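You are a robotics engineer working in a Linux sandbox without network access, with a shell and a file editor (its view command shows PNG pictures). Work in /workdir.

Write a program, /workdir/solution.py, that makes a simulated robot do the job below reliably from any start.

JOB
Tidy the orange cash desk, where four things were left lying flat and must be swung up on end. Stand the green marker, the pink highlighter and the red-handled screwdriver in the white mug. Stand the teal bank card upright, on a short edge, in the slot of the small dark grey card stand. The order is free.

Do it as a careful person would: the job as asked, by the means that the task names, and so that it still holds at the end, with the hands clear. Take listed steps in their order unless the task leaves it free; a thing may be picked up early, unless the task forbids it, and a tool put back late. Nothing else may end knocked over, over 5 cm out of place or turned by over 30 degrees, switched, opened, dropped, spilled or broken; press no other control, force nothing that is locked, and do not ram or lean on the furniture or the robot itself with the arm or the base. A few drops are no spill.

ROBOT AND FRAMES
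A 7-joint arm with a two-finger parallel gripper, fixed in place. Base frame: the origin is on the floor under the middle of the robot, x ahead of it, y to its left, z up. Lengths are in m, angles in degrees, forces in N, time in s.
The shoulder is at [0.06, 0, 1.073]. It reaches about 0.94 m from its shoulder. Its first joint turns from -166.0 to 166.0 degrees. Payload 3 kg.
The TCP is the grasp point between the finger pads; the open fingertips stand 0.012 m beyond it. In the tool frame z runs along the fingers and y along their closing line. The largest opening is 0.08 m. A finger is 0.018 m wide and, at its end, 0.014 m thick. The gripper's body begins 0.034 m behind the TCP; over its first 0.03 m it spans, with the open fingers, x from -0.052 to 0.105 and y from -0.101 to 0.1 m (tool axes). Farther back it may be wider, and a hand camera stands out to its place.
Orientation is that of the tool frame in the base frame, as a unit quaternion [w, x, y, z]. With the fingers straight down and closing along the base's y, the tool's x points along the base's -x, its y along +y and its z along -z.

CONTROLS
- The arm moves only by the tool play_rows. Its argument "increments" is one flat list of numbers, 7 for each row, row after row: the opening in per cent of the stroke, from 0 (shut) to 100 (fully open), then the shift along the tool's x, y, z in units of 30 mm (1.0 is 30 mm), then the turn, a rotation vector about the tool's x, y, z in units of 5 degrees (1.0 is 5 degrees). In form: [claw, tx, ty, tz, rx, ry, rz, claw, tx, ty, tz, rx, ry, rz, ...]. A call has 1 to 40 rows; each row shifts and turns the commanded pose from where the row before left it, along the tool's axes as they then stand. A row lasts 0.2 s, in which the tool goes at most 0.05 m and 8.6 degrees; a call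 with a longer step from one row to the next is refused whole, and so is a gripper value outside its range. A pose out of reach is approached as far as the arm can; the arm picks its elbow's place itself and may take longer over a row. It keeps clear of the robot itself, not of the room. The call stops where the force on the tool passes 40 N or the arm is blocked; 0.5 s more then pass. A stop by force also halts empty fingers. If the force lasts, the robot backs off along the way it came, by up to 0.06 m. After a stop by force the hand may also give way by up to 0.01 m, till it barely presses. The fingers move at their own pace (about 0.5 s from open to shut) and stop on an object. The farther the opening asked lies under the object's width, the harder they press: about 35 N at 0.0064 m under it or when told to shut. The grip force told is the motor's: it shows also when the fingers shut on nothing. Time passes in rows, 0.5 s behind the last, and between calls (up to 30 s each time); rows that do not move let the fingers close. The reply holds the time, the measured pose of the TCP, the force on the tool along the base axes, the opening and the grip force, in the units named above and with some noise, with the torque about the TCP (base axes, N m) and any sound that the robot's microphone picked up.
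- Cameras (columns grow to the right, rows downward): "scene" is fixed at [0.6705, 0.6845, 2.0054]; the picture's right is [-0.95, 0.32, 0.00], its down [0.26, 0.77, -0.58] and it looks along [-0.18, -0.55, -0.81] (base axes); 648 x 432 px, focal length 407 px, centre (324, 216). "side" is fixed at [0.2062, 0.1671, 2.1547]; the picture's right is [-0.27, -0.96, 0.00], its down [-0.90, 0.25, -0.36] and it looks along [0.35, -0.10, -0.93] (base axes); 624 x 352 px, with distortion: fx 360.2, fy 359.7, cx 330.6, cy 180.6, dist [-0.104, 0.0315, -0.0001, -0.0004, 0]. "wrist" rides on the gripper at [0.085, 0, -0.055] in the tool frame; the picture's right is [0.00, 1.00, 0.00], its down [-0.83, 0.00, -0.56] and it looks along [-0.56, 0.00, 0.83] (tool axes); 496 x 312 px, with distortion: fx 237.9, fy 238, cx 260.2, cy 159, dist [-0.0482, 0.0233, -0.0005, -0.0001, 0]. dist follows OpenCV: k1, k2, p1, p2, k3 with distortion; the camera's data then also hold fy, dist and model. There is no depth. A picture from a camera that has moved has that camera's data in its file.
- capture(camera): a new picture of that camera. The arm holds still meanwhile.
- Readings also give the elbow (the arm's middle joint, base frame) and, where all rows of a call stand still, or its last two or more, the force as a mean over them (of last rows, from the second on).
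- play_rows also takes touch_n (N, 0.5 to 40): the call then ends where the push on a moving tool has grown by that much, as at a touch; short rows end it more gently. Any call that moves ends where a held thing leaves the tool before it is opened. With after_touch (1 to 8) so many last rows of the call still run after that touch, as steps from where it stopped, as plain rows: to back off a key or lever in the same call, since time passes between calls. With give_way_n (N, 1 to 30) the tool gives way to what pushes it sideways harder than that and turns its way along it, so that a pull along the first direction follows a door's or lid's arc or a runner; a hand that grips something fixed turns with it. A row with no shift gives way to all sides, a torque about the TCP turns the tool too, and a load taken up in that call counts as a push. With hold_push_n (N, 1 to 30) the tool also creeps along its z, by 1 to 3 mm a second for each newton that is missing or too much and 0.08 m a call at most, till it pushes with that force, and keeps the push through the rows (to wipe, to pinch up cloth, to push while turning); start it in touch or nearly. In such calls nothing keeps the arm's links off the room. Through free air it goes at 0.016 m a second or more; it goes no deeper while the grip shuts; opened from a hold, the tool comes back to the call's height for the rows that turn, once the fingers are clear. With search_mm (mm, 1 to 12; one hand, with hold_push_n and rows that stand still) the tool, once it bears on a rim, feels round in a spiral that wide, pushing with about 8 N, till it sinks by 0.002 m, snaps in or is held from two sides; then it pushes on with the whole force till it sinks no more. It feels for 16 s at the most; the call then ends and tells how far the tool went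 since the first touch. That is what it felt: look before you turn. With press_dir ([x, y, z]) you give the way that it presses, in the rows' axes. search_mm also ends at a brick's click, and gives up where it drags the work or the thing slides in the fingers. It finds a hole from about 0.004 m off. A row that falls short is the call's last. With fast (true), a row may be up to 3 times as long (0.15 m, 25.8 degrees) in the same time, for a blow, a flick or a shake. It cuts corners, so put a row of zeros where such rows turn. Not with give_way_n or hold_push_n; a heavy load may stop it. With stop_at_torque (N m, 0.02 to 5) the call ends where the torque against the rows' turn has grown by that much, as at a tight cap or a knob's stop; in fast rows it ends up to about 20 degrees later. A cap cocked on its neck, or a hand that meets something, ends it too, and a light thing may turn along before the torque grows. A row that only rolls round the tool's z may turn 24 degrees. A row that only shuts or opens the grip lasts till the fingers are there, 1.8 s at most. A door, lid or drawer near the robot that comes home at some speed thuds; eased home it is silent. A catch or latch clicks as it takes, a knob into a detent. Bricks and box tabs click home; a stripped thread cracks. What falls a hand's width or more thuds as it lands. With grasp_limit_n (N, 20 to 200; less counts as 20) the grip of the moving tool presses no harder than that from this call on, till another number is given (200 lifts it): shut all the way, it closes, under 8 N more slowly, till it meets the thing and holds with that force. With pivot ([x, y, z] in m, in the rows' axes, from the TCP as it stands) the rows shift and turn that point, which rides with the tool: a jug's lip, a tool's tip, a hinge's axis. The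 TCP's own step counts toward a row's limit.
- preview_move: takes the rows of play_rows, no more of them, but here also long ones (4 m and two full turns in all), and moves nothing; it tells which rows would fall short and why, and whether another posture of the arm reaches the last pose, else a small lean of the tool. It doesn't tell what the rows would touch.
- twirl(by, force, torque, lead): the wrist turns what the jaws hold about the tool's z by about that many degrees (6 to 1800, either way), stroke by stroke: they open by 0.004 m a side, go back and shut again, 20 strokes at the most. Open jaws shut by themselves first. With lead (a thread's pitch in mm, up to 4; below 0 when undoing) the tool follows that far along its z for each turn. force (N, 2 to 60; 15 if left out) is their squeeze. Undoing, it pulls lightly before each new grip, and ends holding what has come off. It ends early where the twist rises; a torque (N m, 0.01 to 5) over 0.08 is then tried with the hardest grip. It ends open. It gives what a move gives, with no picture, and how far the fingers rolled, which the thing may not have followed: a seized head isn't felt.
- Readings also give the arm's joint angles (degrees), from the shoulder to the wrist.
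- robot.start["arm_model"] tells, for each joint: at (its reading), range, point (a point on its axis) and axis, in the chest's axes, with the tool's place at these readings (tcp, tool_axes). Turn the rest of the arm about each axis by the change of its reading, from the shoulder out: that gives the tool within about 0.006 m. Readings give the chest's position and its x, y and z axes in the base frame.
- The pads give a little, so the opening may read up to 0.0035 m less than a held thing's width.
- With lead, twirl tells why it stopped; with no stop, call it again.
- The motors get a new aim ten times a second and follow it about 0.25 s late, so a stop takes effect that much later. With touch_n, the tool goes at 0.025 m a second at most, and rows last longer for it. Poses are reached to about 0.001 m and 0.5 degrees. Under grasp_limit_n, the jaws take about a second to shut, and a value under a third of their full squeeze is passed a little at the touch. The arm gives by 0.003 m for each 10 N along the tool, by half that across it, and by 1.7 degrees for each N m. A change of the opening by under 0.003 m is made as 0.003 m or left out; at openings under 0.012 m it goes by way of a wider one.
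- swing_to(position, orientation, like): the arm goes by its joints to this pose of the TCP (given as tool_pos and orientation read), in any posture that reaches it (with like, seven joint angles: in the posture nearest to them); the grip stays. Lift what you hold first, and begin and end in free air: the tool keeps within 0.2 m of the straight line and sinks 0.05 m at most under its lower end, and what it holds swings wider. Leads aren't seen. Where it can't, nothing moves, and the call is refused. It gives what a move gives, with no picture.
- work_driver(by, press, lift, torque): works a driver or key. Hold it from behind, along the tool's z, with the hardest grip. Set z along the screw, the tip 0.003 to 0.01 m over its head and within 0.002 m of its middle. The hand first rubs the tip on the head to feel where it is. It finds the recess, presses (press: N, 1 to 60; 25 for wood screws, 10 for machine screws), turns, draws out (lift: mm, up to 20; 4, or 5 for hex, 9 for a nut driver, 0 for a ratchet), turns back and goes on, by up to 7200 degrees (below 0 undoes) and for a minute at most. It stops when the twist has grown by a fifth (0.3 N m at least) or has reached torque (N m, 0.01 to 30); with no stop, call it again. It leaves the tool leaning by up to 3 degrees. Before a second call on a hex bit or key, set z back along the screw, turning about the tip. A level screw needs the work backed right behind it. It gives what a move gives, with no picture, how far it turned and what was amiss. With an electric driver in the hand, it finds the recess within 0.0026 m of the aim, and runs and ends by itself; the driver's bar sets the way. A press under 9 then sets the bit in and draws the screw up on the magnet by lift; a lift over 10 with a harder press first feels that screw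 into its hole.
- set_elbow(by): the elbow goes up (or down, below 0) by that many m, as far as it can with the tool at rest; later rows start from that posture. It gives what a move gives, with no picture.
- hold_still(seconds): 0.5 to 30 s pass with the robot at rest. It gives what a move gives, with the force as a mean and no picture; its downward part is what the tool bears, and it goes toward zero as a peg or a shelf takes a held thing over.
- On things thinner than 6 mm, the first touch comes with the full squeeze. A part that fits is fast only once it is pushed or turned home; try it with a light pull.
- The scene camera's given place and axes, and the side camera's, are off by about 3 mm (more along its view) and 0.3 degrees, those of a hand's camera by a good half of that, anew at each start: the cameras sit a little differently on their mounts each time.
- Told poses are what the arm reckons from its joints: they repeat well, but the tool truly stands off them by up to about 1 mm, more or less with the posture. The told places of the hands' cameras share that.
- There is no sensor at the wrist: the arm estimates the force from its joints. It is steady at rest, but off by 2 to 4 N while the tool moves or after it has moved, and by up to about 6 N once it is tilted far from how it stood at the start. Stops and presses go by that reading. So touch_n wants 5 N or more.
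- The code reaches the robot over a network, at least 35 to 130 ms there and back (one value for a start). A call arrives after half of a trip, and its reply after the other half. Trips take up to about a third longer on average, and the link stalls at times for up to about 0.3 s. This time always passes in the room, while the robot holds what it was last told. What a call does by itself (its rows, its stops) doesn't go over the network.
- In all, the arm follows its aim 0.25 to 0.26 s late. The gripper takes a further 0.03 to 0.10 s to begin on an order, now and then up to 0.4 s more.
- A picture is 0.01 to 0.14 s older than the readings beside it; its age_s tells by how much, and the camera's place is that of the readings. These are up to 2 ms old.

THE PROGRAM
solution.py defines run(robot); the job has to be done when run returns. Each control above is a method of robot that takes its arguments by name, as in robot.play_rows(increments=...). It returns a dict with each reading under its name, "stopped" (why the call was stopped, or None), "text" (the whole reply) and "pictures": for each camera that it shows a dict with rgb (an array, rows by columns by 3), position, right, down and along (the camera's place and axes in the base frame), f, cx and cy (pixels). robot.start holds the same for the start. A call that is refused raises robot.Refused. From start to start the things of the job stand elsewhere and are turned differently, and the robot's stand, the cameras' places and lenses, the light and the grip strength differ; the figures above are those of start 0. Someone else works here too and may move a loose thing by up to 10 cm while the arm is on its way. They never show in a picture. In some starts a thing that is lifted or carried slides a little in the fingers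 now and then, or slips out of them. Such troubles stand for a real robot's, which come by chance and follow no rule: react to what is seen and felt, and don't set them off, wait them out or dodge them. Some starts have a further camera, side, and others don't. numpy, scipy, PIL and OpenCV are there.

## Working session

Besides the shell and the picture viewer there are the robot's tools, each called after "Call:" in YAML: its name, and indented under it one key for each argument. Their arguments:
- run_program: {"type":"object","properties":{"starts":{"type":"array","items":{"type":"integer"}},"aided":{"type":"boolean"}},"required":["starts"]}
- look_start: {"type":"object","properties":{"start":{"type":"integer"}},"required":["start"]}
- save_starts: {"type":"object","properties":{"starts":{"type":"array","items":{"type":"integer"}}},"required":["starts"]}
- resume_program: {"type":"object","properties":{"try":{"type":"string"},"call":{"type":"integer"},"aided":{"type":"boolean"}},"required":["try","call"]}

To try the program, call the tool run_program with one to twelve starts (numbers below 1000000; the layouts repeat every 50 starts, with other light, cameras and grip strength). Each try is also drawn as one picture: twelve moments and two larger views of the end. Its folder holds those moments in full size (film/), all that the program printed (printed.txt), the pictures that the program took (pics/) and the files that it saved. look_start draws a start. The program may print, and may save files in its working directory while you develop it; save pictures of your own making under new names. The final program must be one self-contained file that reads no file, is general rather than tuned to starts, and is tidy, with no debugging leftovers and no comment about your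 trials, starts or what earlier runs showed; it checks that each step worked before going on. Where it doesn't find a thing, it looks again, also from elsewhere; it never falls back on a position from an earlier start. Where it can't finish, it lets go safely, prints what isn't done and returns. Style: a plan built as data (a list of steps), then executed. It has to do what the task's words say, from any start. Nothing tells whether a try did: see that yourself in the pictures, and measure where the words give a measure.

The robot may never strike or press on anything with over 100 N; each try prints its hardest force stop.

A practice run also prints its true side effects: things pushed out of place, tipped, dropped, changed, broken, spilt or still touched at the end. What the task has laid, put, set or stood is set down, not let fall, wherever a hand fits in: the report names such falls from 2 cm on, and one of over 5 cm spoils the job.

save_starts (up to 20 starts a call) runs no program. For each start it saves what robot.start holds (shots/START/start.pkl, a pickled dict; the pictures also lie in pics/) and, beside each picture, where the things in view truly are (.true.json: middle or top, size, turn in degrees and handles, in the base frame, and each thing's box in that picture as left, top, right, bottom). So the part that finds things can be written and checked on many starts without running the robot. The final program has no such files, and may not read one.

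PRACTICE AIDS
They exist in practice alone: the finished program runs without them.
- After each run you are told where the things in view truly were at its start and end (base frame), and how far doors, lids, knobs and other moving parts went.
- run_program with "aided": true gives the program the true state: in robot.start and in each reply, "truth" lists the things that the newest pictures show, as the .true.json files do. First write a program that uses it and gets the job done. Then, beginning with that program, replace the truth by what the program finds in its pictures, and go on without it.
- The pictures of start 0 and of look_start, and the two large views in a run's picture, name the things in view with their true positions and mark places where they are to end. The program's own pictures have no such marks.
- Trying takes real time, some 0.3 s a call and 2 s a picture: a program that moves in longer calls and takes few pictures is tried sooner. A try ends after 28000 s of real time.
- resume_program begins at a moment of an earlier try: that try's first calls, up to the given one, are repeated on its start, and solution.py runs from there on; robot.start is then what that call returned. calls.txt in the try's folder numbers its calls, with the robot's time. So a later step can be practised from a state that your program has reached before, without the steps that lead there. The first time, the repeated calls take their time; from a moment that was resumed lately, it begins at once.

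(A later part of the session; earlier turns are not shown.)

```bash
cd /workdir && ls && wc -l src/*.py && cat build.sh brief.sh && cat src/a_geometry.py src/b_kinematics.py src/c_things.py src/d_arm.py
```

```text
base.py
brief.sh
build.sh
camlib.py
core.py
deskf.py
devtruth.py
devwrap.py
e1.py
e2.py
e3.py
e4.py
e5.py
e6.py
e7.py
exp1.py
exp2.py
kin.py
lib.py
lp.py
mont.py
pics
runs
shots
solution.py
src
src_bak1
start0
summ.py
t_bias.py
t_cal.py
t_card.py
t_col.py
t_edge.py
t_far.py
t_fing.py
t_hand.py
t_handle.py
t_handle2.py
t_im3.py
t_inmug.py
t_inmug2.py
t_log.py
t_mc.py
t_mc2.py
t_mc3.py
t_mc4.py
t_mc5.py
t_mug.py
t_mv.py
t_over.py
t_p17.py
t_p6.py
t_plan.py
t_plan2.py
t_term.py
t_vis.py
t_vis2.py
v
  140 src/a_geometry.py
  108 src/b_kinematics.py
  290 src/c_things.py
  229 src/d_arm.py
  386 src/e_vision.py
  150 src/f_sticks.py
  152 src/g_card.py
  311 src/h_job.py
 1766 total
#!/bin/sh
cd /workdir
cat src/[a-h]_*.py > core.py
if [ "$1" = final ]; then cp core.py solution.py; else cat core.py devtruth.py devwrap.py > solution.py; fi
python3 -m pyflakes core.py 2>/dev/null; python3 -c "import core"; wc -l core.py
#!/bin/sh
for d in "$@"; do echo "== $d"; grep -vE "^[0-9]+s cpu|^    (found|in mug|in hand|grasp|touch|scoop|slot|edge|\[[ -]*[0-9])" $d/out.txt | grep -v "hand off\] \[.* -[12][0-9]\.\] 0.00[01]" | cut -c1-170; done
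"""Stands two pens and a screwdriver in the mug, and the bank card in the slot of its stand."""
from collections import Counter
from typing import Callable, NamedTuple

import cv2
import numpy as np
from scipy.sparse import csr_matrix
from scipy.sparse.csgraph import dijkstra
from scipy.spatial import cKDTree
from scipy.spatial.transform import Rotation

X, Y, UP = np.eye(3)
RANDOM = np.random.default_rng(0)


class Setback(Exception):
    """A step did not work out; it may be tried again after a fresh look."""


# ---------------------------------------------------------------- geometry

def norm(v):
    return np.linalg.norm(v, axis=-1)


def unit(v):
    v = np.asarray(v, float)
    return v / np.maximum(norm(v), 1e-12)[..., None]


def flat(v):
    return np.asarray(v, float) * [1, 1, 0]


def heading(angle):
    angle = np.asarray(angle, float)
    return np.stack([np.cos(angle), np.sin(angle), 0 * angle], -1)


def bearing(v):
    return np.arctan2(v[..., 1], v[..., 0])


def wrap(angle, period=2 * np.pi):
    return (angle + period / 2) % period - period / 2


def turn(axis, angle):
    """Rotation matrices about one unit axis, by an angle or an array of angles in radians."""
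    cross = np.cross(np.eye(3), axis)
    angle = np.asarray(angle, float)[..., None, None]
    return np.eye(3) + np.sin(angle) * cross + (1 - np.cos(angle)) * (cross @ cross)


def axes_from(z, x):
    """Right-handed axes, as columns, with this z and with x as near to the given one as can be."""
    z = unit(z)
    y = unit(np.cross(z, x))
    return np.stack([np.cross(y, z), y, np.broadcast_to(z, y.shape)], -1)


def grid(*values):
    return np.stack(np.meshgrid(*values, indexing="ij"), -1).reshape(-1, len(values)).astype(float)


class Pose(NamedTuple):
    """A place and axes, or a batch of them."""
    p: np.ndarray
    R: np.ndarray

    def moved(self, shift):
        return Pose(self.p + shift, self.R)

    def turned(self, directions):
        return np.atleast_2d(directions) @ np.swapaxes(self.R, -1, -2)

    def place(self, points):
        return self.p[..., None, :] + self.turned(points)

    def local(self, points):
        return (points - self.p) @ self.R

    def then(self, inner):
        """The pose that is `inner` as seen from this one."""
        return Pose(self.p + (self.R @ inner.p[..., None])[..., 0], self.R @ inner.R)

    def inverse(self):
        back = np.swapaxes(self.R, -1, -2)
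        return Pose(-(back @ self.p[..., None])[..., 0], back)

    def ahead(self, distance):
        return self.moved(distance * self.R[..., 2])

    def pick(self, index):
        return Pose(self.p[index], self.R[index])

    def angle_to(self, other):
        return Rotation.from_matrix(self.R.T @ other.R).magnitude()

    def towards(self, other, share):
        spin = Rotation.from_matrix(self.R.T @ other.R).as_rotvec()
        return Pose(self.p + share * (other.p - self.p), self.R @ Rotation.from_rotvec(share * spin).as_matrix())


class Block(NamedTuple):
    """A box with rounded edges; with no width and height it is a rod."""
    pose: Pose
    half: tuple
    radius: float = 0.0

    def distance(self, points):
        beyond = np.abs(self.pose.local(points)) - self.half
        return norm(np.maximum(beyond, 0)) + np.minimum(beyond.max(-1), 0) - self.radius


class Drum(NamedTuple):
    """An upright cylinder that reaches down from the middle of its top."""
    top: np.ndarray
    radius: float

    def distance(self, points):
        aside = norm(points[..., :2] - self.top[:2]) - self.radius
        above = points[..., 2] - self.top[2]
        return np.hypot(np.maximum(aside, 0), np.maximum(above, 0)) + np.minimum(np.maximum(aside, above), 0)


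def rod(a, b, radius):
    a, b = np.asarray(a, float), np.asarray(b, float)
    across = np.eye(3)[np.argmin(np.abs(b - a))]
    return Block(Pose((a + b) / 2, axes_from(b - a, across)), (0, 0, norm(b - a) / 2), radius)


def gap(solids, points, radii=0.0):
    """The least distance from each set of balls to any of the solids."""
    least = np.ones(points.shape[:-2])
    for solid in solids:
        least = np.minimum(least, (solid.distance(points) - radii).min(-1))
    return least


# ---------------------------------------------------------------- the robot's shape and reach

STROKE = 0.08
FINGERTIP = 0.012
FINGER_HALF_WIDTH = 0.009
FINGER_THICKNESS = 0.014
CAMERA_AT = np.array([0.085, 0.0, -0.055])
CAMERA_TILT = np.radians(34.1)
MAST = [rod((-0.155, 0.168, 0.7), (-0.135, 0.172, 1.55), 0.03), rod((-0.11, 0.12, 1.58), (-0.11, 0.23, 1.58), 0.07)]


def hand_points(opening):
    """Points on the outline of the fingers, the gripper's body and its camera, in the tool frame."""
    side = opening / 2
    outer = ((0.012, 0.0), (0.012, 0.007), (0.012, 0.014), (0.003, 0.0), (-0.007, 0.0), (0.0, 0.015),
             (-0.011, 0.019), (-0.022, 0.024), (-0.022, 0.008), (-0.032, 0.027))
    fingers = [(x, sign * (side + y), z) for z, y in outer for x in (-0.009, 0.009) for sign in (-1, 1)]
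    return np.vstack([
        fingers,
        grid((-0.013, 0.013), np.linspace(-0.09, 0.09, 13), [-0.035]),
        grid((-0.021, 0.021), np.linspace(-0.1, 0.1, 13), [-0.041]),
        grid((-0.027, 0, 0.027), (-0.102, 0.102), [-0.056]),
        grid((-0.032, 0.032), np.linspace(-0.102, 0.102, 9), (-0.075, -0.125)),
        grid([-0.052], (-0.016, 0, 0.016), (-0.044, -0.078)),
        grid([-0.037], (-0.016, 0, 0.016), [-0.044]),
        CAMERA_AT + grid((-0.015, 0.015), (-0.018, 0, 0.018), (-0.02, 0.013)) @ turn(Y, -CAMERA_TILT).T,
    ])


class Kinematics:
    """Forward and inverse kinematics for batches of postures, in radians."""

    def __init__(self, start):
        model, chest = start["arm_model"], np.array(start["chest position"])
        self.zero = np.radians(model["at"])
        self.low, self.high = np.radians(model["range"]).T + np.radians([[3], [-3]])
        self.points = np.vstack([model["point"], model["tcp"]]) + chest
        self.axes = unit(model["axis"])
        self.tool = Rotation.from_matrix(np.array(model["tool_axes"]).T).as_matrix()
        self.shoulder = self.points[0]
        # The elbow stays bent the usual way, and the hand camera stays off the forearm.
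        self.low[3] = np.radians(30)
        self.high[5] = np.radians(140)

    def forward(self, q):
        """The tool's pose, and a point and an axis for each joint."""
        q = np.atleast_2d(q)
        p, R = np.tile(self.shoulder, (len(q), 1)), np.tile(np.eye(3), (len(q), 1, 1))
        points, axes = [], []
        for i, axis in enumerate(self.axes):
            points.append(p)
            axes.append(R @ axis)
            R = R @ turn(axis, q[:, i] - self.zero[i])
            p = p + R @ (self.points[i + 1] - self.points[i])
        return Pose(p, R @ self.tool), np.stack(points, 1), np.stack(axes, 1)

    def inverse(self, goal, q, rounds=30):
        """Postures near q that give the goal poses, and which of them do."""
        q = np.array(np.atleast_2d(q))
        places, turns = np.broadcast_to(goal.p, (len(q), 3)), np.broadcast_to(goal.R, (len(q), 3, 3))
        reached, busy = np.zeros(len(q), bool), np.arange(len(q))
        for _ in range(rounds):
            if not len(busy):
                break
            tool, points, axes = self.forward(q[busy])
            spin = Rotation.from_matrix(turns[busy] @ tool.R.transpose(0, 2, 1)).as_rotvec()
            error = np.hstack([places[busy] - tool.p, 0.3 * spin])
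            slopes = np.concatenate([np.cross(axes, tool.p[:, None] - points), 0.3 * axes], 2)
            normal = slopes.transpose(0, 2, 1) @ slopes + 1e-4 * np.eye(6)
            step = (slopes @ np.linalg.solve(normal, error[..., None]))[..., 0]
            step *= 0.5 / np.maximum(np.abs(step).max(1, keepdims=True), 0.5)
            q[busy] = np.clip(q[busy] + step, self.low, self.high)
            reached[busy] = norm(error) < 4e-4
            busy = busy[~reached[busy]]
        return q, reached

    def seeds(self, places):
        """Rough elbow-up postures, one for each place, with the wrist turned at random."""
        usual = np.radians([0, 10, 0, 90, 0, 50, -45])
        spread = np.radians([35, 20, 35, 25, 100, 40, 150])
        q = usual + spread * RANDOM.uniform(-1, 1, (len(places), 7))
        q[:, 0] += bearing(places - self.shoulder)
        return np.clip(q, self.low, self.high)

    def strain(self, q):
        """A cost that grows near the joints' limits and with the elbow swung far aside."""
        slack = np.minimum(q - self.low, self.high - q)
        return (np.maximum(0, 1 - slack / 0.35) ** 2).sum(-1) + 0.2 * q[..., 2] ** 2 + 0.05 * q[..., 4] ** 2

    @staticmethod
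    def link_balls(points, axes):
        """Balls that cover the links, from the upper arm to the flange; the last seven are the wrist."""
        layout = ((2, 2, -0.17, 0.07), (2, 2, -0.08, 0.07), (3, 3, -0.055, 0.065), (3, 3, 0.055, 0.065),
                  (4, 4, -0.31, 0.07), (4, 4, -0.23, 0.07), (4, 4, -0.15, 0.07), (4, 4, -0.08, 0.06),
                  (5, 5, 0.0, 0.055), (5, 5, -0.075, 0.055), (5, 5, 0.075, 0.055),
                  (6, 6, -0.135, 0.05), (6, 6, -0.1, 0.05), (6, 6, -0.06, 0.048), (6, 6, -0.02, 0.048))
        centres = np.stack([points[:, at] + shift * axes[:, axis] for at, axis, shift, _ in layout], 1)
        return centres, np.array([ball[3] for ball in layout])

    def link_gap(self, q, solids):
        """How far the links keep from the solids, and the wrist and hand from the robot's own stand."""
        tool, points, axes = self.forward(q)
        centres, radii = self.link_balls(points, axes)
        own = MAST + [rod(self.shoulder - 0.35 * UP, self.shoulder, 0.125)]
        return np.minimum.reduce([gap(solids + MAST, centres, radii), gap(own, centres[:, -7:], radii[-7:]),
                                  gap(own, tool.place(hand_points(STROKE)[::3]))])


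# ---------------------------------------------------------------- the things: their sizes, shapes and looks

DESK_TOP = 1.11
DESK_DEPTH, DESK_WIDTH, DESK_SLAB = 0.6, 0.944, 0.06
SHOWCASE_TOP = 1.05
MUG_RADIUS, MUG_BORE, MUG_HANDLE, MUG_HEIGHT, MUG_DEPTH = 0.039, 0.035, 0.077, 0.095, 0.0885
MUG_RIM, MUG_FLOOR = DESK_TOP + MUG_HEIGHT, DESK_TOP + MUG_HEIGHT - MUG_DEPTH
CARD_LENGTH, CARD_WIDTH = 0.086, 0.054
SLOT_LENGTH, SLOT_WIDTH, STAND_HEIGHT, STAND_BASE = 0.056, 0.0033, 0.042, 0.012
SLOT_TOP, SLOT_FLOOR = DESK_TOP + STAND_HEIGHT, DESK_TOP + STAND_BASE


class Marks(NamedTuple):
    """Points where a colour should end, going outward by the given offsets; without offsets, where it should be."""
    colour: str
    weight: float
    points: np.ndarray
    outward: np.ndarray = None


def staggered(offsets):
    """Long offsets draw a fit in from afar, short ones make it exact."""
    return offsets * np.resize([0.1, 1.0, 0.25, 0.05, 0.55], offsets.shape[-2])[:, None]


def rectangle(half_x, half_y, count=10):
    along = np.linspace(-0.85, 0.85, count)
    points = np.vstack([grid((-1, 1), along, [0]), grid((-1, 1), along, [0])[:, [1, 0, 2]]])
    return points * (half_x, half_y, 0), np.trunc(points)


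def circle(radius):
    outward = heading(np.linspace(0, 2 * np.pi, 45, endpoint=False))
    return radius * outward, outward


def silhouette(poses, eye, outline, low, high, reach):
    """Points and offsets on the edge of an upright body: at its foot on the near side, at its top on the far side."""
    points, outward = poses.place(outline[0]), poses.turned(outline[1])
    near = ((eye - points) * outward).sum(-1, keepdims=True) > 0
    return points + np.where(near, low, high) * UP, staggered(reach * outward)


def box(pose, x, y, z):
    """The block that spans these ranges along the pose's axes."""
    spans = np.array([x, y, z])
    return Block(Pose(pose.place(spans.mean(1))[0], pose.R), np.ptp(spans, axis=1) / 2)


class Thing:
    """Its pose is at the middle of its foot unless told otherwise. It counts as seen from the score `sure` on."""
    name, colour, sure, turns = "", "", 0.35, 8
    anchor, height, rest_axes = np.zeros(3), 0.0, np.eye(3)

    def resting(self, places, yaws):
        return Pose(flat(places) + (DESK_TOP + self.height) * UP, turn(UP, yaws) @ self.rest_axes)


class Stick(Thing):
    """A pen or screwdriver. Its pose is at its middle, with z along it; `heads` are the ends that may point up."""
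    rest_axes, sure, sure_in_mug = axes_from(X, Y), 0.3, 0.22

    def __init__(self, name, colour, heads, bands):
        self.name, self.colour, self.heads, self.bands = name, colour, heads, np.array(bands)
        self.length, self.radius = np.ptp(self.bands[:, :2]), self.bands[:, 2].max()
        self.anchor, self.height = self.bands[self.bands[:, 2].argmax(), :2].mean() * UP, self.radius
        self.body = self.bands[self.bands[:, 2] > self.radius / 2, :2].ravel()[[0, -1]]
        self.coloured, self.plain = self.bands[self.bands[:, 3] > 0], self.bands[self.bands[:, 3] == 0]

    def solids(self, pose):
        return [Block(pose, (0, 0, self.length / 2 - self.radius / 2), self.radius)]

    def balls(self):
        return np.outer(np.linspace(-1, 1, 9) * (self.length / 2 - self.radius / 2), UP), self.radius

    def marks(self, poses, eye):
        axis = poses.R[:, None, :, 2]

        def sides(bands):
            spots = np.vstack([grid((-radius, radius), np.arange(a + 0.002, b, 0.004)) for a, b, radius, _ in bands])
            centres = poses.place(spots[:, 1:] * UP)
            outward = spots[:, :1] * unit(np.cross(axis, centres - eye))
            return centres + outward, staggered(outward)

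        def ends(spots):
            spots = np.repeat(spots, 5, 0)
            centres = poses.place(spots[:, :1] * UP)
            sight = unit(centres - eye)
            slant = (axis * sight).sum(-1, keepdims=True)
            outward = spots[:, 1:] * unit(axis - slant * sight)
< truncated lines 415-547 >
...e = "finger pads", 0.7

    def marks(self, poses, eye):
        seam = np.vstack([np.linspace((0.0102, 0.0086, 0.0085), (0.0102, 0.0086, -0.003), 10),
                          np.linspace((0.0085, 0.0072, -0.0052), (-0.0055, 0.0076, -0.0048), 10)]) + STROKE / 2 * Y
        seams = np.vstack([seam, seam * (1, -1, 1)])
        return [Marks("black", 1.0, poses.place(seams), staggered(0.002 * np.sign(seams[:, 1:2]) * poses.R[:, None, :, 1]))]


class CardEdge(Thing):
    """The held card as the hand camera sees it: edge on, as a dark line that ends at its lower corner."""
    name, sure = "edge of the card", 0.1

    def marks(self, poses, eye):
        def line(start, stop):
            points = poses.place(grid([CARD_WIDTH / 2], [0], CARD_LENGTH / 2 + np.linspace(start, stop, 40)))
            aside = np.resize([0.001, -0.001], (40, 1)) * poses.R[:, None, :, 1]
            return points + 1.38 * aside, aside

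        return [Marks("unlit", 0.1, *line(-0.04, 0)), Marks("unlit", 0.5, *line(-0.008, 0.0017)),
                Marks("unlit", -0.55, *line(0.0017, 0.012))]


# A band runs along a stick: from, to, its radius, and whether it has the stick's colour.
MARKER = Stick("green marker", "green", (1, -1),
               ((-0.0675, -0.06, 0.008, 1), (-0.06, 0.021, 0.0083, 0), (0.021, 0.0675, 0.009, 1)))
HIGHLIGHTER = Stick("pink highlighter", "pink", (1, -1), ((-0.061, -0.055, 0.008, 0), (-0.055, 0.061, 0.0083, 1)))
SCREWDRIVER = Stick("red-handled screwdriver", "red", (-1,),
                    ((-0.0715, -0.064, 0.007, 0), (-0.064, 0.016, 0.0073, 1), (0.016, 0.0715, 0.0025, 0)))
STICKS = (HIGHLIGHTER, MARKER, SCREWDRIVER)
CARD, MUG, STAND, TERMINAL, SIGN, DESK = Card(), Mug(), Stand(), Terminal(), Sign(), Desk()
CARD_EDGE, HANDLE, SLOT, DESK_EDGE, PADS = CardEdge(), Handle(), Slot(), DeskEdge(), Pads()


class Scene(dict):
    """Where each thing was seen last, and which things stand where they should. What the hand holds is not in it."""

    def __init__(self):
        super().__init__()
        self.standing = set()

    def __missing__(self, thing):
        raise Setback(f"the place of the {thing.name} is not known")

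    def resting(self):
        return [thing for thing in self if thing is not DESK and thing not in self.standing]

    def solids(self, but=()):
        return [solid for thing, pose in self.items() if thing not in but for solid in thing.solids(pose)]

    def propped(self, thing):
        """Whether the thing lies so close to another that it may rest on it."""
        centres, radius = thing.balls()
        return gap(self.solids(but=[thing, DESK]), self[thing].place(centres), radius) < 0.004

    def edges(self):
        """Poses along the desk's near edge and its two ends, with x into the desk."""
        near = grid([0], np.arange(0.08, DESK_WIDTH - 0.08, 0.025) - DESK_WIDTH / 2, [0])
        ends = grid(np.arange(0.06, DESK_DEPTH - 0.08, 0.04), (-DESK_WIDTH / 2, DESK_WIDTH / 2), [0])
        yaws = np.append(np.zeros(len(near)), -np.pi / 2 * np.sign(ends[:, 1]))
        return self[DESK].then(Pose(np.vstack([near, ends]), turn(UP, yaws)))

    def inland(self, points):
        """How far the points are from the nearest edge of the desk; below zero they are beyond it."""
        x, y, _ = np.moveaxis(self[DESK].local(points), -1, 0)
        return np.minimum(np.minimum(x, DESK_DEPTH - x), DESK_WIDTH / 2 - np.abs(y))


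# ---------------------------------------------------------------- moving the arm

class Options(NamedTuple):
    """Ways to go through a chain of poses: the candidate each belongs to, its first and last posture, its cost."""
    index: np.ndarray
    first: np.ndarray
    last: np.ndarray
    cost: np.ndarray


def travel(a, b):
    """The cost of going from one posture to another."""
    return ((a - b) ** 2 * (0.3, 0.2, 0.3, 0.1, 0.12, 0.1, 0.06)).sum(-1)


class Arm:
    """Moves the robot. `hold` is the load's pose in the tool frame; `haven` is a free pose straight back from here."""

    def __init__(self, robot, scene):
        self.robot, self.scene, self.model = robot, scene, Kinematics(robot.start)
        self.opening = STROKE
        self.load = self.hold = None
        self.read(robot.start)
        self.haven = self.tool

    def read(self, reply, aim=None):
        """Takes in the readings. Rows go on from the pose that was aimed at, or else from the measured one."""
        self.tool = Pose(np.array(reply["tool_pos"]), Rotation.from_quat(np.roll(reply["orientation"], -1)).as_matrix())
        self.q = np.radians(reply["joint angles"])
        self.width, self.squeeze, self.stopped = reply["gripper_width"], reply["grasp_force"], reply.get("stopped")
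        if "left the tool" in (self.stopped or "") or (self.load in STICKS and self.width < 0.003):
            self.load = None
        arrived = aim is not None and not self.stopped and norm(self.tool.p - aim.p) < 0.004 and self.tool.angle_to(aim) < 0.04
        self.aim = aim if arrived else self.tool
        return arrived

    def follow(self, path, pace=0.02, **guards):
        """Goes along (pose, opening) pairs, by `pace` metres a row at most, and tells whether it arrived."""
        rows, here = [], self.aim
        for goal, self.opening in path:
            start = here
            count = int(np.ceil(max(norm(goal.p - start.p) / pace, start.angle_to(goal) / min(0.13, 15 * pace), 1e-9)))
            for share in np.arange(1, count + 1) / count:
                there = start.towards(goal, share)
                step = here.inverse().then(there)
                spin = Rotation.from_matrix(step.R).as_rotvec(degrees=True)
                rows.append([100 * self.opening / STROKE, *step.p / 0.03, *spin / 5])
                here = there
        for first in range(0, len(rows), 40):
            reply = self.robot.play_rows(increments=np.ravel(rows[first:first + 40]).tolist(), **guards)
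            if reply["stopped"]:
                break
        return self.read(reply, here)

    def move(self, *poses, pace=0.02, **guards):
        if not self.follow([(pose, self.opening) for pose in poses], pace, **guards):
            raise Setback(f"the hand did not get where it should ({self.stopped or 'it fell short'})")

    def feel(self, goal, slack=0.004):
        """Goes slowly till it touches, and tells whether it came within `slack`. An early touch has to be felt twice."""
        last_touch = None
        while True:
            self.follow([(goal, self.opening)], 0.003, touch_n=5.5)
            near = norm(self.tool.p - goal.p) < slack
            if near or not self.stopped or (last_touch is not None and last_touch - norm(self.tool.p - goal.p) < 0.003):
                return near
            last_touch = norm(self.tool.p - goal.p)

    def back_out(self, *via):
        """Goes to the haven, which it need not meet exactly."""
        if norm(self.tool.p - self.haven.p) > 0.003:
            self.follow([(pose, self.opening) for pose in (*via, self.haven)], 0.008)
        if norm(self.tool.p - self.haven.p) > 0.02:
            raise Setback(f"the hand could not back out ({self.stopped or 'it fell short'})")

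    def grip(self, opening):
        self.follow([(self.aim, opening)])

    def settle(self, pose, point):
        """Brings a point of the tool exactly to its place in the pose, and gives the shift of the aim that took."""
        shift = np.zeros(3)
        for _ in range(4):
            self.move(pose.moved(shift + 0.003 * UP), pose.moved(shift), pace=0.003)
            miss = flat(pose.place(point) - self.tool.place(point))[0]
            if norm(miss) < 0.0005:
                break
            shift += 0.8 * miss
        return shift + 0.2 * miss

    def drag(self, press, stop):
        """Bears lightly on the desk from one pose to the other, and lifts off again."""
        self.follow([(self.aim, self.opening)] * 4, hold_push_n=5)
        self.aim = press
        self.follow([(pose, self.opening) for pose in (press, press, stop)], 0.003, hold_push_n=5)
        self.aim = self.tool
        self.follow([(self.tool.moved(0.012 * UP), self.opening)], 0.004)
        self.aim = self.tool
        self.haven = self.tool.moved(0.05 * UP)
        self.follow([(self.haven, self.opening)], 0.01)

    def take(self, thing, hold):
        self.load, self.hold = thing, hold
        del self.scene[thing]

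    def release(self, opening):
        self.scene[self.load], self.load = self.tool.then(self.hold), None
        self.grip(opening)

    def hand_room(self, tools):
        """How far the hand and its load keep from everything at these poses."""
        solids = self.scene.solids()
        least = gap(solids, tools.place(hand_points(self.opening)))
        if self.load:
            centres, radius = self.load.balls()
            least = np.minimum(least, gap(solids + MAST, tools.then(self.hold).place(centres), radius))
        return least

    def clearance(self, q):
        return np.minimum(self.model.link_gap(q, self.scene.solids()), self.hand_room(self.model.forward(q)[0]))

    def options(self, chain, usable, tries=1):
        """Postures for the usable candidates of a chain of batched poses, which the tool passes in straight moves."""
        index = np.repeat(np.flatnonzero(usable), tries)
        q = self.model.seeds(chain[0].p[index])
        q[RANDOM.random(len(q)) < 0.2] = self.q
        solids, first, cost = self.scene.solids(), None, np.zeros(len(q))
        for poses in chain:
            after, ok = self.model.inverse(poses.pick(index), q)
            room = self.model.link_gap(after, solids)
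            ok &= room > 0.012
            if first is None:
                first = after
            else:
                ok &= np.abs(after - q).max(1, initial=0) < 0.7
            cost = np.maximum(cost, self.model.strain(after) + 30 * np.maximum(0, 0.04 - room))
            index, q, first, cost = index[ok], after[ok], first[ok], cost[ok]
        return Options(index, first, q, cost)

    def choose(self, chain, cost, tries=1, purpose="get there"):
        """The cheapest candidate that the arm can go through, and the posture in which it begins."""
        found = self.options(chain, np.isfinite(cost), tries)
        if not len(found.index):
            raise Setback(f"found no way to {purpose}")
        best = np.argmin(found.cost + cost[found.index] + travel(found.first, self.q))
        return found.index[best], found.first[best]

    def route(self, goal):
        """Postures that lead to the goal through free air, with any load kept over the desk as far as can be."""
        shares = np.linspace(0, 1, 5)[:, None]
        straight = self.q + shares * (goal - self.q)
        count = 4 * int(2 + np.abs(goal - self.q).max() * 1.5) + 1
        blend = np.maximum(0, 1 - 4 * np.abs(np.linspace(0, 1, count)[:, None] - shares.T))
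        ends = self.clearance(np.array([self.q, goal]))
        places = self.model.forward(np.array([self.q, goal]))[0].p

        def bent(bends):
            return np.clip(straight + np.pad(bends.reshape(-1, 3, 7), ((0, 0), (1, 1), (0, 0))),
                           np.minimum(self.model.low, straight), np.maximum(self.model.high, straight))

        def judge(bends):
            q = (blend @ bent(bends)).reshape(-1, 7)
            track = self.model.forward(q)[0].p.reshape(-1, count, 3)
            wanted = np.minimum(0.05, (ends + 0.2 * norm(track[:, :, None] - places)).min(2))
            lack = (wanted - self.clearance(q).reshape(-1, count)).max(1)
            cost = 150 * np.maximum(0, lack) + norm(np.diff(track, axis=1)).sum(1) + 0.03 * (bends ** 2).sum(1)
            if self.load:
                cost += 4 * np.maximum(0, 0.1 - self.scene.inland(track)).mean(1) + track[..., 2].mean(1)
            return cost, lack

        best = np.zeros((1, 21))
        cost, lack = judge(best)
        for attempt, spread in enumerate((0.3, 0.2, 0.1, 0.5, 0.3, 0.2, 0.1, 0.5, 0.3, 0.1)):
            if lack[0] < 0.008 and (attempt >= 3 or count < 16 or not self.load):
                break
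            bends = RANDOM.normal(size=(30, 1, 7)) * [[0.75], [1], [0.75]] + 0.3 * RANDOM.normal(size=(30, 3, 7))
            trials = np.vstack([best, best + spread * RANDOM.random((30, 1)) * bends.reshape(30, 21)])
            costs, lacks = judge(trials)
            best, lack = trials[[costs.argmin()]], lacks[[costs.argmin()]]
        if lack[0] > 0.02:
            raise Setback("found no free way for the arm")
        knots = bent(best)[0]
        return knots[1:] if best.any() else knots[-1:]

    def swing(self, goal):
        """Goes by the joints to a posture."""
        knots = [self.q, *self.route(goal)]
        for start, stop in zip(knots, knots[1:]):
            (self.carry if self.load else self.stroke)(start, stop)

    def trace(self, start, stop):
        """Takes the tool slowly along the track of a swing, with the elbow left to itself; tells whether it arrived."""
        load, steps = self.load, 2 + int(np.abs(stop - start).max() / 0.3)
        tools = self.model.forward(np.linspace(start, stop, steps + 1)[1:])[0]
        arrived = self.follow([(tools.pick(i), self.opening) for i in range(steps)])
        self.haven = self.aim
        if self.load is not load or "force" in (self.stopped or ""):
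            raise Setback(f"the move was cut short ({self.stopped or 'the fingers are empty'})")
        return arrived

    def carry(self, start, stop):
        """Takes the load slowly from one posture to the next, and brings the elbow back in line as it strays."""
        knots = np.linspace(start, stop, 2 + int(np.abs(stop - start).max() / 0.45))
        for here, there in zip(knots, knots[1:]):
            if not self.trace(here, there) or np.abs(self.q - there).max() > 0.08:
                self.stroke(self.q, there)

    def stroke(self, start, stop):
        """Swings from one posture to the next; a swing that is wide, or is refused, is made in two halves."""
        # A swing that is to end with the upper arm upright may come out in quite another posture.
        if abs(stop[1]) < 0.1 and self.trace(start, stop):
            return
        aim, span = self.model.forward(stop)[0].pick(0), np.degrees(np.abs(stop - start).max())
        if span < 55:
            try:
                reply = self.robot.swing_to(position=aim.p.tolist(), like=np.degrees(stop).tolist(),
                                            orientation=np.roll(Rotation.from_matrix(aim.R).as_quat(), 1).tolist())
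            except self.robot.Refused:
                if span < 5:
                    raise
            else:
                arrived = self.read(reply, aim)
                self.haven = self.aim
                if not arrived:
                    raise Setback(f"the arm did not finish its swing ({self.stopped or 'it fell short'})")
                return
        self.stroke(start, (start + stop) / 2)
        self.stroke((start + stop) / 2, stop)
```

```bash
cd /workdir && cat src/e_vision.py | head -c 29000
```

```text
# ---------------------------------------------------------------- finding things in pictures

def ramp(value, zero, one):
    return np.clip((value - zero) / (one - zero), 0, 1)


def colour_maps(rgb):
    """How much each pixel looks like each colour. "cool" is whatever lacks the desk's warmth."""
    rgb = cv2.GaussianBlur(rgb.astype(np.float32), (0, 0), 0.5)
    logs = np.log(rgb + 12)
    red, blue = logs[..., 0] - logs[..., 1], logs[..., 2] - logs[..., 1]
    cool = ramp(blue, -0.65, -0.1)
    plain = ramp(np.hypot(red, blue), 0.5, 0.3)
    return {"orange": ramp(blue, -0.2, -0.5) * ramp(red, 0.05, 0.15),
            "green": ramp(red, -0.05, -0.25) * ramp(blue - 0.15 * red, -0.02, -0.12),
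            "teal": ramp(red, -0.12, -0.4) * ramp(blue, 0.24, 0.14),
            "pink": ramp(red + blue, 0.05, 0.25) * ramp(red, 0.03, 0.1) * ramp(red, 0.65, 0.5) * ramp(rgb[..., 0], 70, 100),
            "red": ramp(red + 0.7 * blue, 0.2, 0.45) * ramp(red, 0.45, 0.6),
            "cool": cool,
            "dark": cool * ramp(rgb.max(-1), 170, 120) * ramp(blue - np.abs(red + 0.1), -0.4, -0.2),
            "pale": plain * ramp(rgb.mean(-1), 90, 140),
            "white": 1.5 * logs[..., 2],
            "shade": -4 * logs.mean(-1),
            "black": -logs.mean(-1),
            "unlit": -logs[..., 0]}


class View:
    """A picture with its camera's geometry, and with the parts that the robot hides left out."""

    def __init__(self, picture, robot_parts):
        self.camera = Pose(np.array(picture["position"]), np.array([picture[key] for key in ("right", "down", "along")]).T)
        self.focal = np.array([picture["f"], picture.get("fy", picture["f"])])
        self.centre = np.array([picture["cx"], picture["cy"]]) - 0.5
        self.lens = picture.get("dist", np.zeros(5))
        self.maps = colour_maps(np.asarray(picture["rgb"]))
        free = np.pad(np.ones(np.subtract(self.maps["cool"].shape, 4), np.float32), 2)
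        for points in robot_parts:
            ahead = points[self.camera.local(points)[:, 2] > 0.02]
            if len(ahead) == len(points):
                cv2.fillConvexPoly(free, cv2.convexHull(self.pixels(ahead).astype(np.int32)), 0)
        self.maps["free"] = free

    def pixels(self, points):
        local = self.camera.local(points)
        x, y = np.moveaxis(local[..., :2] / np.maximum(local[..., 2:], 1e-3), -1, 0)
        r2 = np.minimum(x * x + y * y, 2.0)
        k1, k2, p1, p2, k3 = self.lens
        gain = 1 + r2 * (k1 + r2 * (k2 + r2 * k3)) + 2 * np.clip(p1 * y + p2 * x, -0.1, 0.1)
        return np.stack([x * gain + p2 * r2, y * gain + p1 * r2], -1) * self.focal + self.centre

    def sample(self, colour, pixels):
        table = np.clip(pixels, -9, 9999).astype(np.float32).reshape(-1, *pixels.shape[-2:])
        return cv2.remap(self.maps[colour], table, None, cv2.INTER_LINEAR).reshape(pixels.shape[:-1])

    def match(self, thing, poses, hidden=None):
        """For each pose, how well the picture shows the thing there, and which share of the thing is in sight."""
        score = seen = 0.0
        for marks in thing.marks(poses, self.camera.p):
            pixels = self.pixels(marks.points)
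            if marks.outward is None:
                free, value = self.sample("free", pixels), 2 * self.sample(marks.colour, pixels) - 1
            else:
                step = self.pixels(marks.points + marks.outward) - pixels
                pair = pixels + np.multiply.outer([-1, 1], step + 0.7 * unit(step))
                free = self.sample("free", pair).min(0)
                value = np.clip(np.subtract(*self.sample(marks.colour, pair)), -1, 1)
            free = (free > 0.99) & (True if hidden is None else ~hidden(marks.points, self.camera.p))
            score, seen = score + marks.weight * (free * value).mean(-1), seen + marks.weight * free.mean(-1)
        return score, seen


class Sighting(NamedTuple):
    pose: Pose
    score: float


def on_desk(pose, changes):
    """The pose slid along the desk and turned about the upright."""
    return Pose(pose.p + changes * (1, 1, 0), turn(UP, changes[:, 2]) @ pose.R)


def shifted(pose, changes):
    """The pose moved along as many of its own axes as there are changes."""
    return Pose(pose.p + changes @ pose.R.T[:changes.shape[1]], np.tile(pose.R, (len(changes), 1, 1)))


def fit(thing, views, pose, spread, vary=on_desk, hidden=None):
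    """The pose near the given one that matches the views best, with its score in the view that shows it best."""
    mean, spread = np.zeros(len(spread)), np.array(spread)
    for _ in range(11):
        changes = mean + spread * RANDOM.normal(size=(70, len(mean)))
        changes[0] = mean
        poses = vary(pose, changes)
        best = changes[np.argsort(-sum(view.match(thing, poses, hidden)[0] for view in views))[:8]]
        mean, spread = best[:4].mean(0), 0.7 * best.std(0) + 0.3 * spread
    poses = vary(pose, mean[None])
    matches = [view.match(thing, poses, hidden) for view in views]
    return Sighting(poses.pick(0), max(score[0] / max(seen[0], 0.25 if hidden else 0.6) for score, seen in matches))


def best_of(thing, views, poses, spread, **how):
    """Fits the thing from the few poses of a batch that match best, and gives the best fit."""
    def total(batch):
        return sum(view.match(thing, batch, how.get("hidden"))[0] for view in views)

    scores = np.concatenate([total(poses.pick(slice(i, i + 500))) for i in range(0, len(poses.p), 500)])
    fits = []
    for _ in range(4):
        start = poses.pick(scores.argmax())
        fits.append(fit(thing, views, start, spread, **how))
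        scores[(norm(poses.p - start.p) < 3 * spread[0]) & (np.abs(poses.R - start.R).max((1, 2)) < 0.6)] = -np.inf
    return max(fits, key=lambda sighting: total(sighting.pose.pick(None))[0])


def evidence(thing, views, pose):
    """How far the views speak for the thing in this pose or, below zero, against it. What they hide counts nothing."""
    return sum(score[0] - thing.sure / 2 * seen[0] for score, seen in (view.match(thing, pose.pick(None)) for view in views))


def search_desk(views, shoulder):
    count = 3000
    yaws = RANDOM.uniform(-np.pi / 2, np.pi / 2, count)
    ahead, aside = RANDOM.uniform((0.1, -0.6), (0.7, 0.6), (count, 2)).T[..., None]
    poses = DESK.resting(shoulder + ahead * heading(yaws) + aside * heading(yaws + np.pi / 2), yaws)
    return fit(DESK, views, best_of(DESK, views, poses, (0.05, 0.05, 0.1)).pose, (0.01, 0.01, 0.02))


def search(thing, views, scene):
    """Looks for a resting thing wherever on the desk its colour shows."""
    plain = thing.colour in ("cool", "dark")
    spots = scene[DESK].place(DESK.spots(0.012) if plain else DESK.spots(0.005) * 1.15 - 0.045 * X)
    if plain:
        spots = spots[gap(scene.solids(but=[thing, DESK, CARD, *STICKS]), spots[:, None]) > 0.01]
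    spots += (thing.height + thing.rest_axes[2] @ thing.anchor) * UP
    pixels = [view.pixels(spots) for view in views]
    free = np.array([view.sample("free", at) for view, at in zip(views, pixels)])
    shown = np.array([view.sample(thing.colour, at) for view, at in zip(views, pixels)])
    share = (free * shown).sum(0) / (free.sum(0) + 0.2)
    spots = np.repeat(spots[np.argsort(-share)[:np.clip((share > 0.25).sum(), 1, 5000 // thing.turns)]], thing.turns, 0)
    poses = thing.resting(spots, (np.arange(len(spots)) + RANDOM.random(len(spots))) * 2 * np.pi / thing.turns)
    found = best_of(thing, views, poses.moved(-flat(poses.R @ thing.anchor)), (0.007, 0.007, 2 / thing.turns))
    return Sighting(search_handle(views, found.pose), found.score) if thing is MUG else found


def search_handle(views, mug):
    poses = on_desk(mug, grid([0], [0], np.radians(np.arange(0, 360, 3))))
    return poses.pick(np.argmax(sum(view.match(HANDLE, poses)[0] for view in views)))


def search_slot(view, stand):
    changes = RANDOM.normal(size=(1500, 3)) * (0.003, 0.003, 0.03)
    return best_of(SLOT, [view], on_desk(stand, changes), (0.001, 0.001, 0.015))


def search_in_mug(stick, views, mug, expected):
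    """The pose of a stick that stands in the mug, or nothing. It is placed by where it meets floor and rim."""
    def within(offsets):
        return offsets * np.minimum(1, (MUG_BORE - stick.radius) / np.maximum(norm(offsets), 1e-9))[:, None]

    def leaning(head, crossings):
        foot, rim = (np.pad(within(part), ((0, 0), (0, 1))) for part in (crossings[:, :2], crossings[:, 2:]))
        axis = unit(rim - foot + MUG_DEPTH * UP)
        return Pose(flat(mug.p) + foot + MUG_FLOOR * UP + stick.length / 2 * axis, axes_from(head * axis, X))

    def vary(pose, changes):
        axis = pose.R[:, 2]
        crossings = [(pose.p + axis * (level - pose.p[2]) / axis[2] - mug.p)[:2] for level in (MUG_FLOOR, MUG_RIM)]
        return leaning(np.sign(axis[2]), np.ravel(crossings) + changes)

    def hidden(points, eye):
        at_rim = points + (eye - points) * (MUG_RIM - points[..., 2:]) / (eye[2] - points[..., 2:])
        return (points[..., 2] < MUG_RIM) & (norm(flat(at_rim - mug.p)) > MUG_BORE)

    count, spread = 3000, (0.003, 0.003, 0.003, 0.003)
    poses = leaning(RANDOM.choice((-1, 1), (count, 1)), RANDOM.normal(size=(count, 4)) * (0.015, 0.015, 0.04, 0.04))
    found = best_of(stick, views, poses, spread, vary=vary, hidden=hidden)
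    if expected is not None:
        near = fit(stick, views, expected, spread, vary, hidden)
        found = near if near.score > 0.85 * found.score else found
    step = 0.001
    spots = found.pose.place(np.outer(np.hstack([np.arange(a, b, step) for a, b in stick.coloured[:, :2]]), UP))
    tinted = step * sum(view.sample(stick.colour, view.pixels(spots)) @ ~hidden(spots, view.camera.p) for view in views)
    return found.pose if found.score > stick.sure_in_mug and tinted > np.diff(stick.coloured[:, :2]).min() / 3 else None


def search_in_hand(stick, views, tool, hold):
    """How the held stick sits in the fingers, between which it may have swivelled and slid."""
    def slipped(pose, changes):
        return tool.then(Pose(changes * (1, 0, 1), turn(Y, changes[:, 1]))).then(tool.inverse().then(pose))

    expected = tool.then(hold)
    changes = grid((-0.006, 0, 0.006), np.radians(np.arange(-50, 51, 2)), (0, 0.003, 0.006))
    found = best_of(stick, views, slipped(expected, changes), (0.001, 0.02, 0.001), vary=slipped)
    clearly = evidence(stick, views, found.pose) > evidence(stick, views, expected) + 0.2
    return tool.inverse().then(found.pose) if found.score > stick.sure and clearly else hold


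def robot_parts(model, q, tool, opening):
    """Sets of points whose hulls cover the robot: the fingers first, then the hand, the links and the mast."""
    hand = tool.place(hand_points(opening))
    _, points, axes = model.forward(q)
    centres, radii = model.link_balls(points, axes)
    ball = unit(grid((-1, 0.01, 1), (-1, 0, 1), (-1, 0, 1)))
    links = [centre + radius * ball for centre, radius in zip(centres[0], radii)]
    posts = [np.vstack([end + post.radius * ball for end in post.pose.place([post.half, np.negative(post.half)])])
             for post in MAST + [rod(model.shoulder - 0.35 * UP, model.shoulder, 0.1)]]
    return [hand[:40:2], hand[1:40:2], hand[40:-12], hand[-12:], *links, *posts]


class Eyes:
    """Takes the pictures, moving the hand camera where needed, and keeps the scene up to date."""

    def __init__(self, robot, arm, scene):
        self.robot, self.arm, self.scene = robot, arm, scene
        self.fixed_cameras = [name for name in robot.start["pictures"] if name != "wrist"]
        self.mount_errors = {name: np.zeros(3) for name in robot.start["pictures"]}

    def view(self, camera="wrist", of_load=False):
        arm = self.arm
        parts = robot_parts(arm.model, arm.q, arm.tool, arm.width)[:2 if camera == "wrist" else None]
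        if arm.load in STICKS and not of_load:
            corners = grid((-1, 1), (-1, 1), (-1, 1)) * (arm.load.radius, arm.load.radius, arm.load.length / 2)
            parts.append(arm.tool.then(arm.hold).place(corners))
        view = View(self.robot.capture(camera=camera)["pictures"][camera], parts)
        mount = arm.tool.R if camera == "wrist" else np.eye(3)
        view.camera = view.camera.moved(-mount @ self.mount_errors[camera])
        return view

    def fixed_views(self):
        return [self.view(camera) for camera in self.fixed_cameras]

    def calibrate(self):
        """Learns from the open fingers how the hand camera sits on its mount."""
        self.arm.grip(STROKE)
        view = View(self.robot.capture(camera="wrist")["pictures"]["wrist"], [])
        guesses = shifted(self.arm.tool, 0.002 * RANDOM.normal(size=(2000, 3)))
        pads = best_of(PADS, [view], guesses, (0.0005, 0.0005, 0.0005), vary=shifted)
        if pads.score > PADS.sure:
            self.mount_errors["wrist"] = self.arm.tool.local(pads.pose.p)

    def look_at(self, target, distance=0.25, along=-UP):
        """A view of the target from the hand camera, as nearly along the given direction as the arm allows."""
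        arm, count = self.arm, 300
        sight = unit(unit(along) + RANDOM.normal(size=(count, 3)) * (0.8, 0.8, 0) * RANDOM.random((count, 1)))
        away = distance * RANDOM.uniform(1, 1.5, (count, 1))
        past_load = turn(X, 0.3 * (arm.load in STICKS))
        axes = axes_from(sight, heading(RANDOM.uniform(-np.pi, np.pi, count))) @ past_load @ turn(Y, CAMERA_TILT - 0.17)
        tools = Pose(target - away * sight - axes @ CAMERA_AT, axes)
        cost = 2 * norm(sight - unit(along)) ** 2 + 4 * away[:, 0]
        arm.swing(arm.choose([tools], np.where(arm.hand_room(tools) > 0.045, cost, np.inf), 2, "take a look")[1])
        return self.view()

    def sweep(self, views=()):
        """Views that cover the whole desk. The hand stays high, as it is not known what stands there."""
        views, close = [*views, *self.fixed_views()], []
        known = self.scene.get(DESK)
        desk = known or search_desk(views, self.arm.model.shoulder).pose
        try:
            for spot in grid((0, -0.31, 0.31), (0.15, 0.42), [0])[:, [1, 0, 2]]:
                patch = desk.place(spot + grid((-0.13, 0, 0.13), (-0.14, 0, 0.14), (0, 0.08)))
                if np.mean(sum(view.sample("free", view.pixels(patch)) for view in close) > 0) < 0.95:
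                    self.scene[DESK] = desk.moved(0.15 * UP)
                    close.append(self.look_at(desk.place(spot)[0], 0.42))
                    desk = known or search_desk(views + close, self.arm.model.shoulder).pose
        finally:
            self.scene[DESK] = desk
        return views + close

    def survey(self):
        """Finds all things on the desk, and learns from them how far the fixed cameras are off."""
        self.scene.clear()
        views = self.sweep([self.view()])
        for thing in (TERMINAL, MUG, STAND, SIGN, CARD, *STICKS):
            sighting = search(thing, views, self.scene)
            if sighting.score > thing.sure:
                self.scene[thing] = sighting.pose
        for camera, view in zip(self.fixed_cameras, views[1:]):
            fits = {thing: fit(thing, [view], self.scene[thing], (0.006, 0.006, 0.01)) for thing in self.scene.resting()}
            errors = [seen.pose.p - self.scene[thing].p for thing, seen in fits.items() if seen.score > thing.sure]
            if errors:
                self.mount_errors[camera] += np.median(errors, 0)

    def moved_things(self):
        """The resting things that the fixed cameras show in another place, which is then noted."""
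        views, moved = self.fixed_views(), []
        for thing in self.scene.resting():
            known = self.scene[thing]
            here = fit(thing, views, known, (0.003, 0.003, 0.02))
            if here.score > thing.sure and norm(here.pose.p - known.p) < 0.018:
                continue
            there = search(thing, views, self.scene)
            gain = evidence(thing, views, there.pose) - evidence(thing, views, known)
            if there.score > thing.sure + 0.05 and gain > 0.15 and 0.018 < norm(there.pose.p - known.p) < 0.15:
                self.scene[thing] = there.pose
                moved.append(thing)
        return moved

    def find(self, thing):
        """Measures a resting thing from near by and gives that view. If it is gone, the search widens."""
        for gather in (None, self.fixed_views, self.sweep):
            if gather:
                guess = search(thing, gather(), self.scene)
                if guess.score > 0.7 * thing.sure:
                    self.scene[thing] = guess.pose
            for _ in range(2 if thing in self.scene else 0):
                expected = self.scene[thing]
                view = self.look_at(expected.place(thing.anchor * (thing is MUG))[0])
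                sighting = search(thing, [view], self.scene)
                if sighting.score < thing.sure:
                    break
                self.scene[thing] = sighting.pose
                if norm(sighting.pose.p - expected.p) < 0.04:
                    return view
        self.scene.pop(thing, None)
        raise Setback(f"cannot see the {thing.name}")

    def confirm(self, thing):
        """A last look from just above a lying thing."""
        expected = self.scene[thing]
        sighting = fit(thing, [self.view()], expected, (0.003, 0.003, 0.03))
        across, _, along = np.abs(expected.local(sighting.pose.p))
        if sighting.score < 0.8 * thing.sure or across > 0.004 or along > 0.012 or expected.angle_to(sighting.pose) > 0.1:
            raise Setback(f"the {thing.name} is no longer where it was")

    def look_into_mug(self):
        """Measures the mug from two sides, and notes which sticks stand in it, and how."""
        scene, views = self.scene, [self.find(MUG)]
        sticks = [stick for stick in STICKS if stick not in scene.resting() and stick is not self.arm.load]
        mouth, first = scene[MUG].p + MUG_HEIGHT * UP, unit(scene[MUG].p - views[0].camera.p)
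        outward = unit(flat(mouth - self.arm.model.shoulder))
        aside = np.copysign(1, first @ np.cross(UP, outward)) * np.cross(UP, outward)
        views.append(self.look_at(mouth, along=first - 0.6 * aside))
        scene[MUG] = search_handle(views, fit(MUG, views, scene[MUG], (0.002, 0.002), shifted).pose)
        further = [0.7 * outward + side - UP for side in (aside, -aside)]
        for stick in sticks:
            expected = scene[stick] if stick in scene.standing else None
            pose = search_in_mug(stick, views, scene[MUG], expected)
            while expected and further and not pose:
                views.append(self.look_at(mouth, along=further.pop(0)))
                pose = search_in_mug(stick, views, scene[MUG], expected)
            if pose:
                scene[stick] = pose
                scene.standing.add(stick)
            elif stick in scene.standing:
                scene.standing.remove(stick)
                del scene[stick]

    def measure_edge(self, view, edge):
        """Corrects the desk's place by this stretch of its edge, which has to be in view once the card is near it."""
        sighting = fit(DESK_EDGE, [view], edge, (0.004,), shifted)
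        if sighting.score > DESK_EDGE.sure:
            self.scene[DESK] = self.scene[DESK].moved(sighting.pose.p - edge.p)
        elif norm(self.scene[CARD].p - edge.p) < 0.07:
            raise Setback("cannot see the desk's edge")

    def stick_has_slid(self):
        """Measures the held stick anew, and tells whether its ends are well off where they were thought to be."""
        arm, before = self.arm, self.arm.hold
        views = [self.view(camera, of_load=True) for camera in self.mount_errors]
        arm.hold = search_in_hand(arm.load, views, arm.tool, before)
        centres = arm.load.balls()[0]
        return norm(arm.hold.place(centres) - before.place(centres)).max() > 0.004

    def measure_hold(self):
        """How the squared card sits in the fingers, or nothing if it does not show there."""
        tool = self.arm.tool
        holds = grid(np.arange(-0.02, 0.021, 0.002), np.arange(-0.003, 0.0031, 0.0005), [CARD_HOLD - CARD_LENGTH / 2])
        edge = best_of(CARD_EDGE, [self.view()], shifted(tool, holds), (0.001, 0.0003), vary=shifted)
        return tool.inverse().then(edge.pose) if edge.score > CARD_EDGE.sure else None

    def look_at_slot(self):
        """Looks at the stand from its side and notes whether the card stands in it."""
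        stand = self.scene[STAND]
        upright = Pose(stand.p + (STAND_BASE + CARD_LENGTH / 2) * UP, stand.R)
        across = stand.R[:, 1] * np.sign(stand.R[:, 1] @ (stand.p - self.arm.model.shoulder))
        view = self.look_at(upright.p, along=across - UP)
        sighting = fit(CARD, [view], upright, (0.002, 0.002, 0.02), hidden=lambda points, _: points[..., 2] < SLOT_TOP + 0.004)
        if sighting.score > CARD.sure and norm(sighting.pose.p - upright.p) < 0.012:
            self.scene[CARD] = upright
            self.scene.standing.add(CARD)
        else:
            self.scene.pop(CARD, None)
            self.scene.standing.discard(CARD)
```

```bash
cd /workdir && cat src/e_vision.py | tail -c +29001
```

```text
(no output)
```

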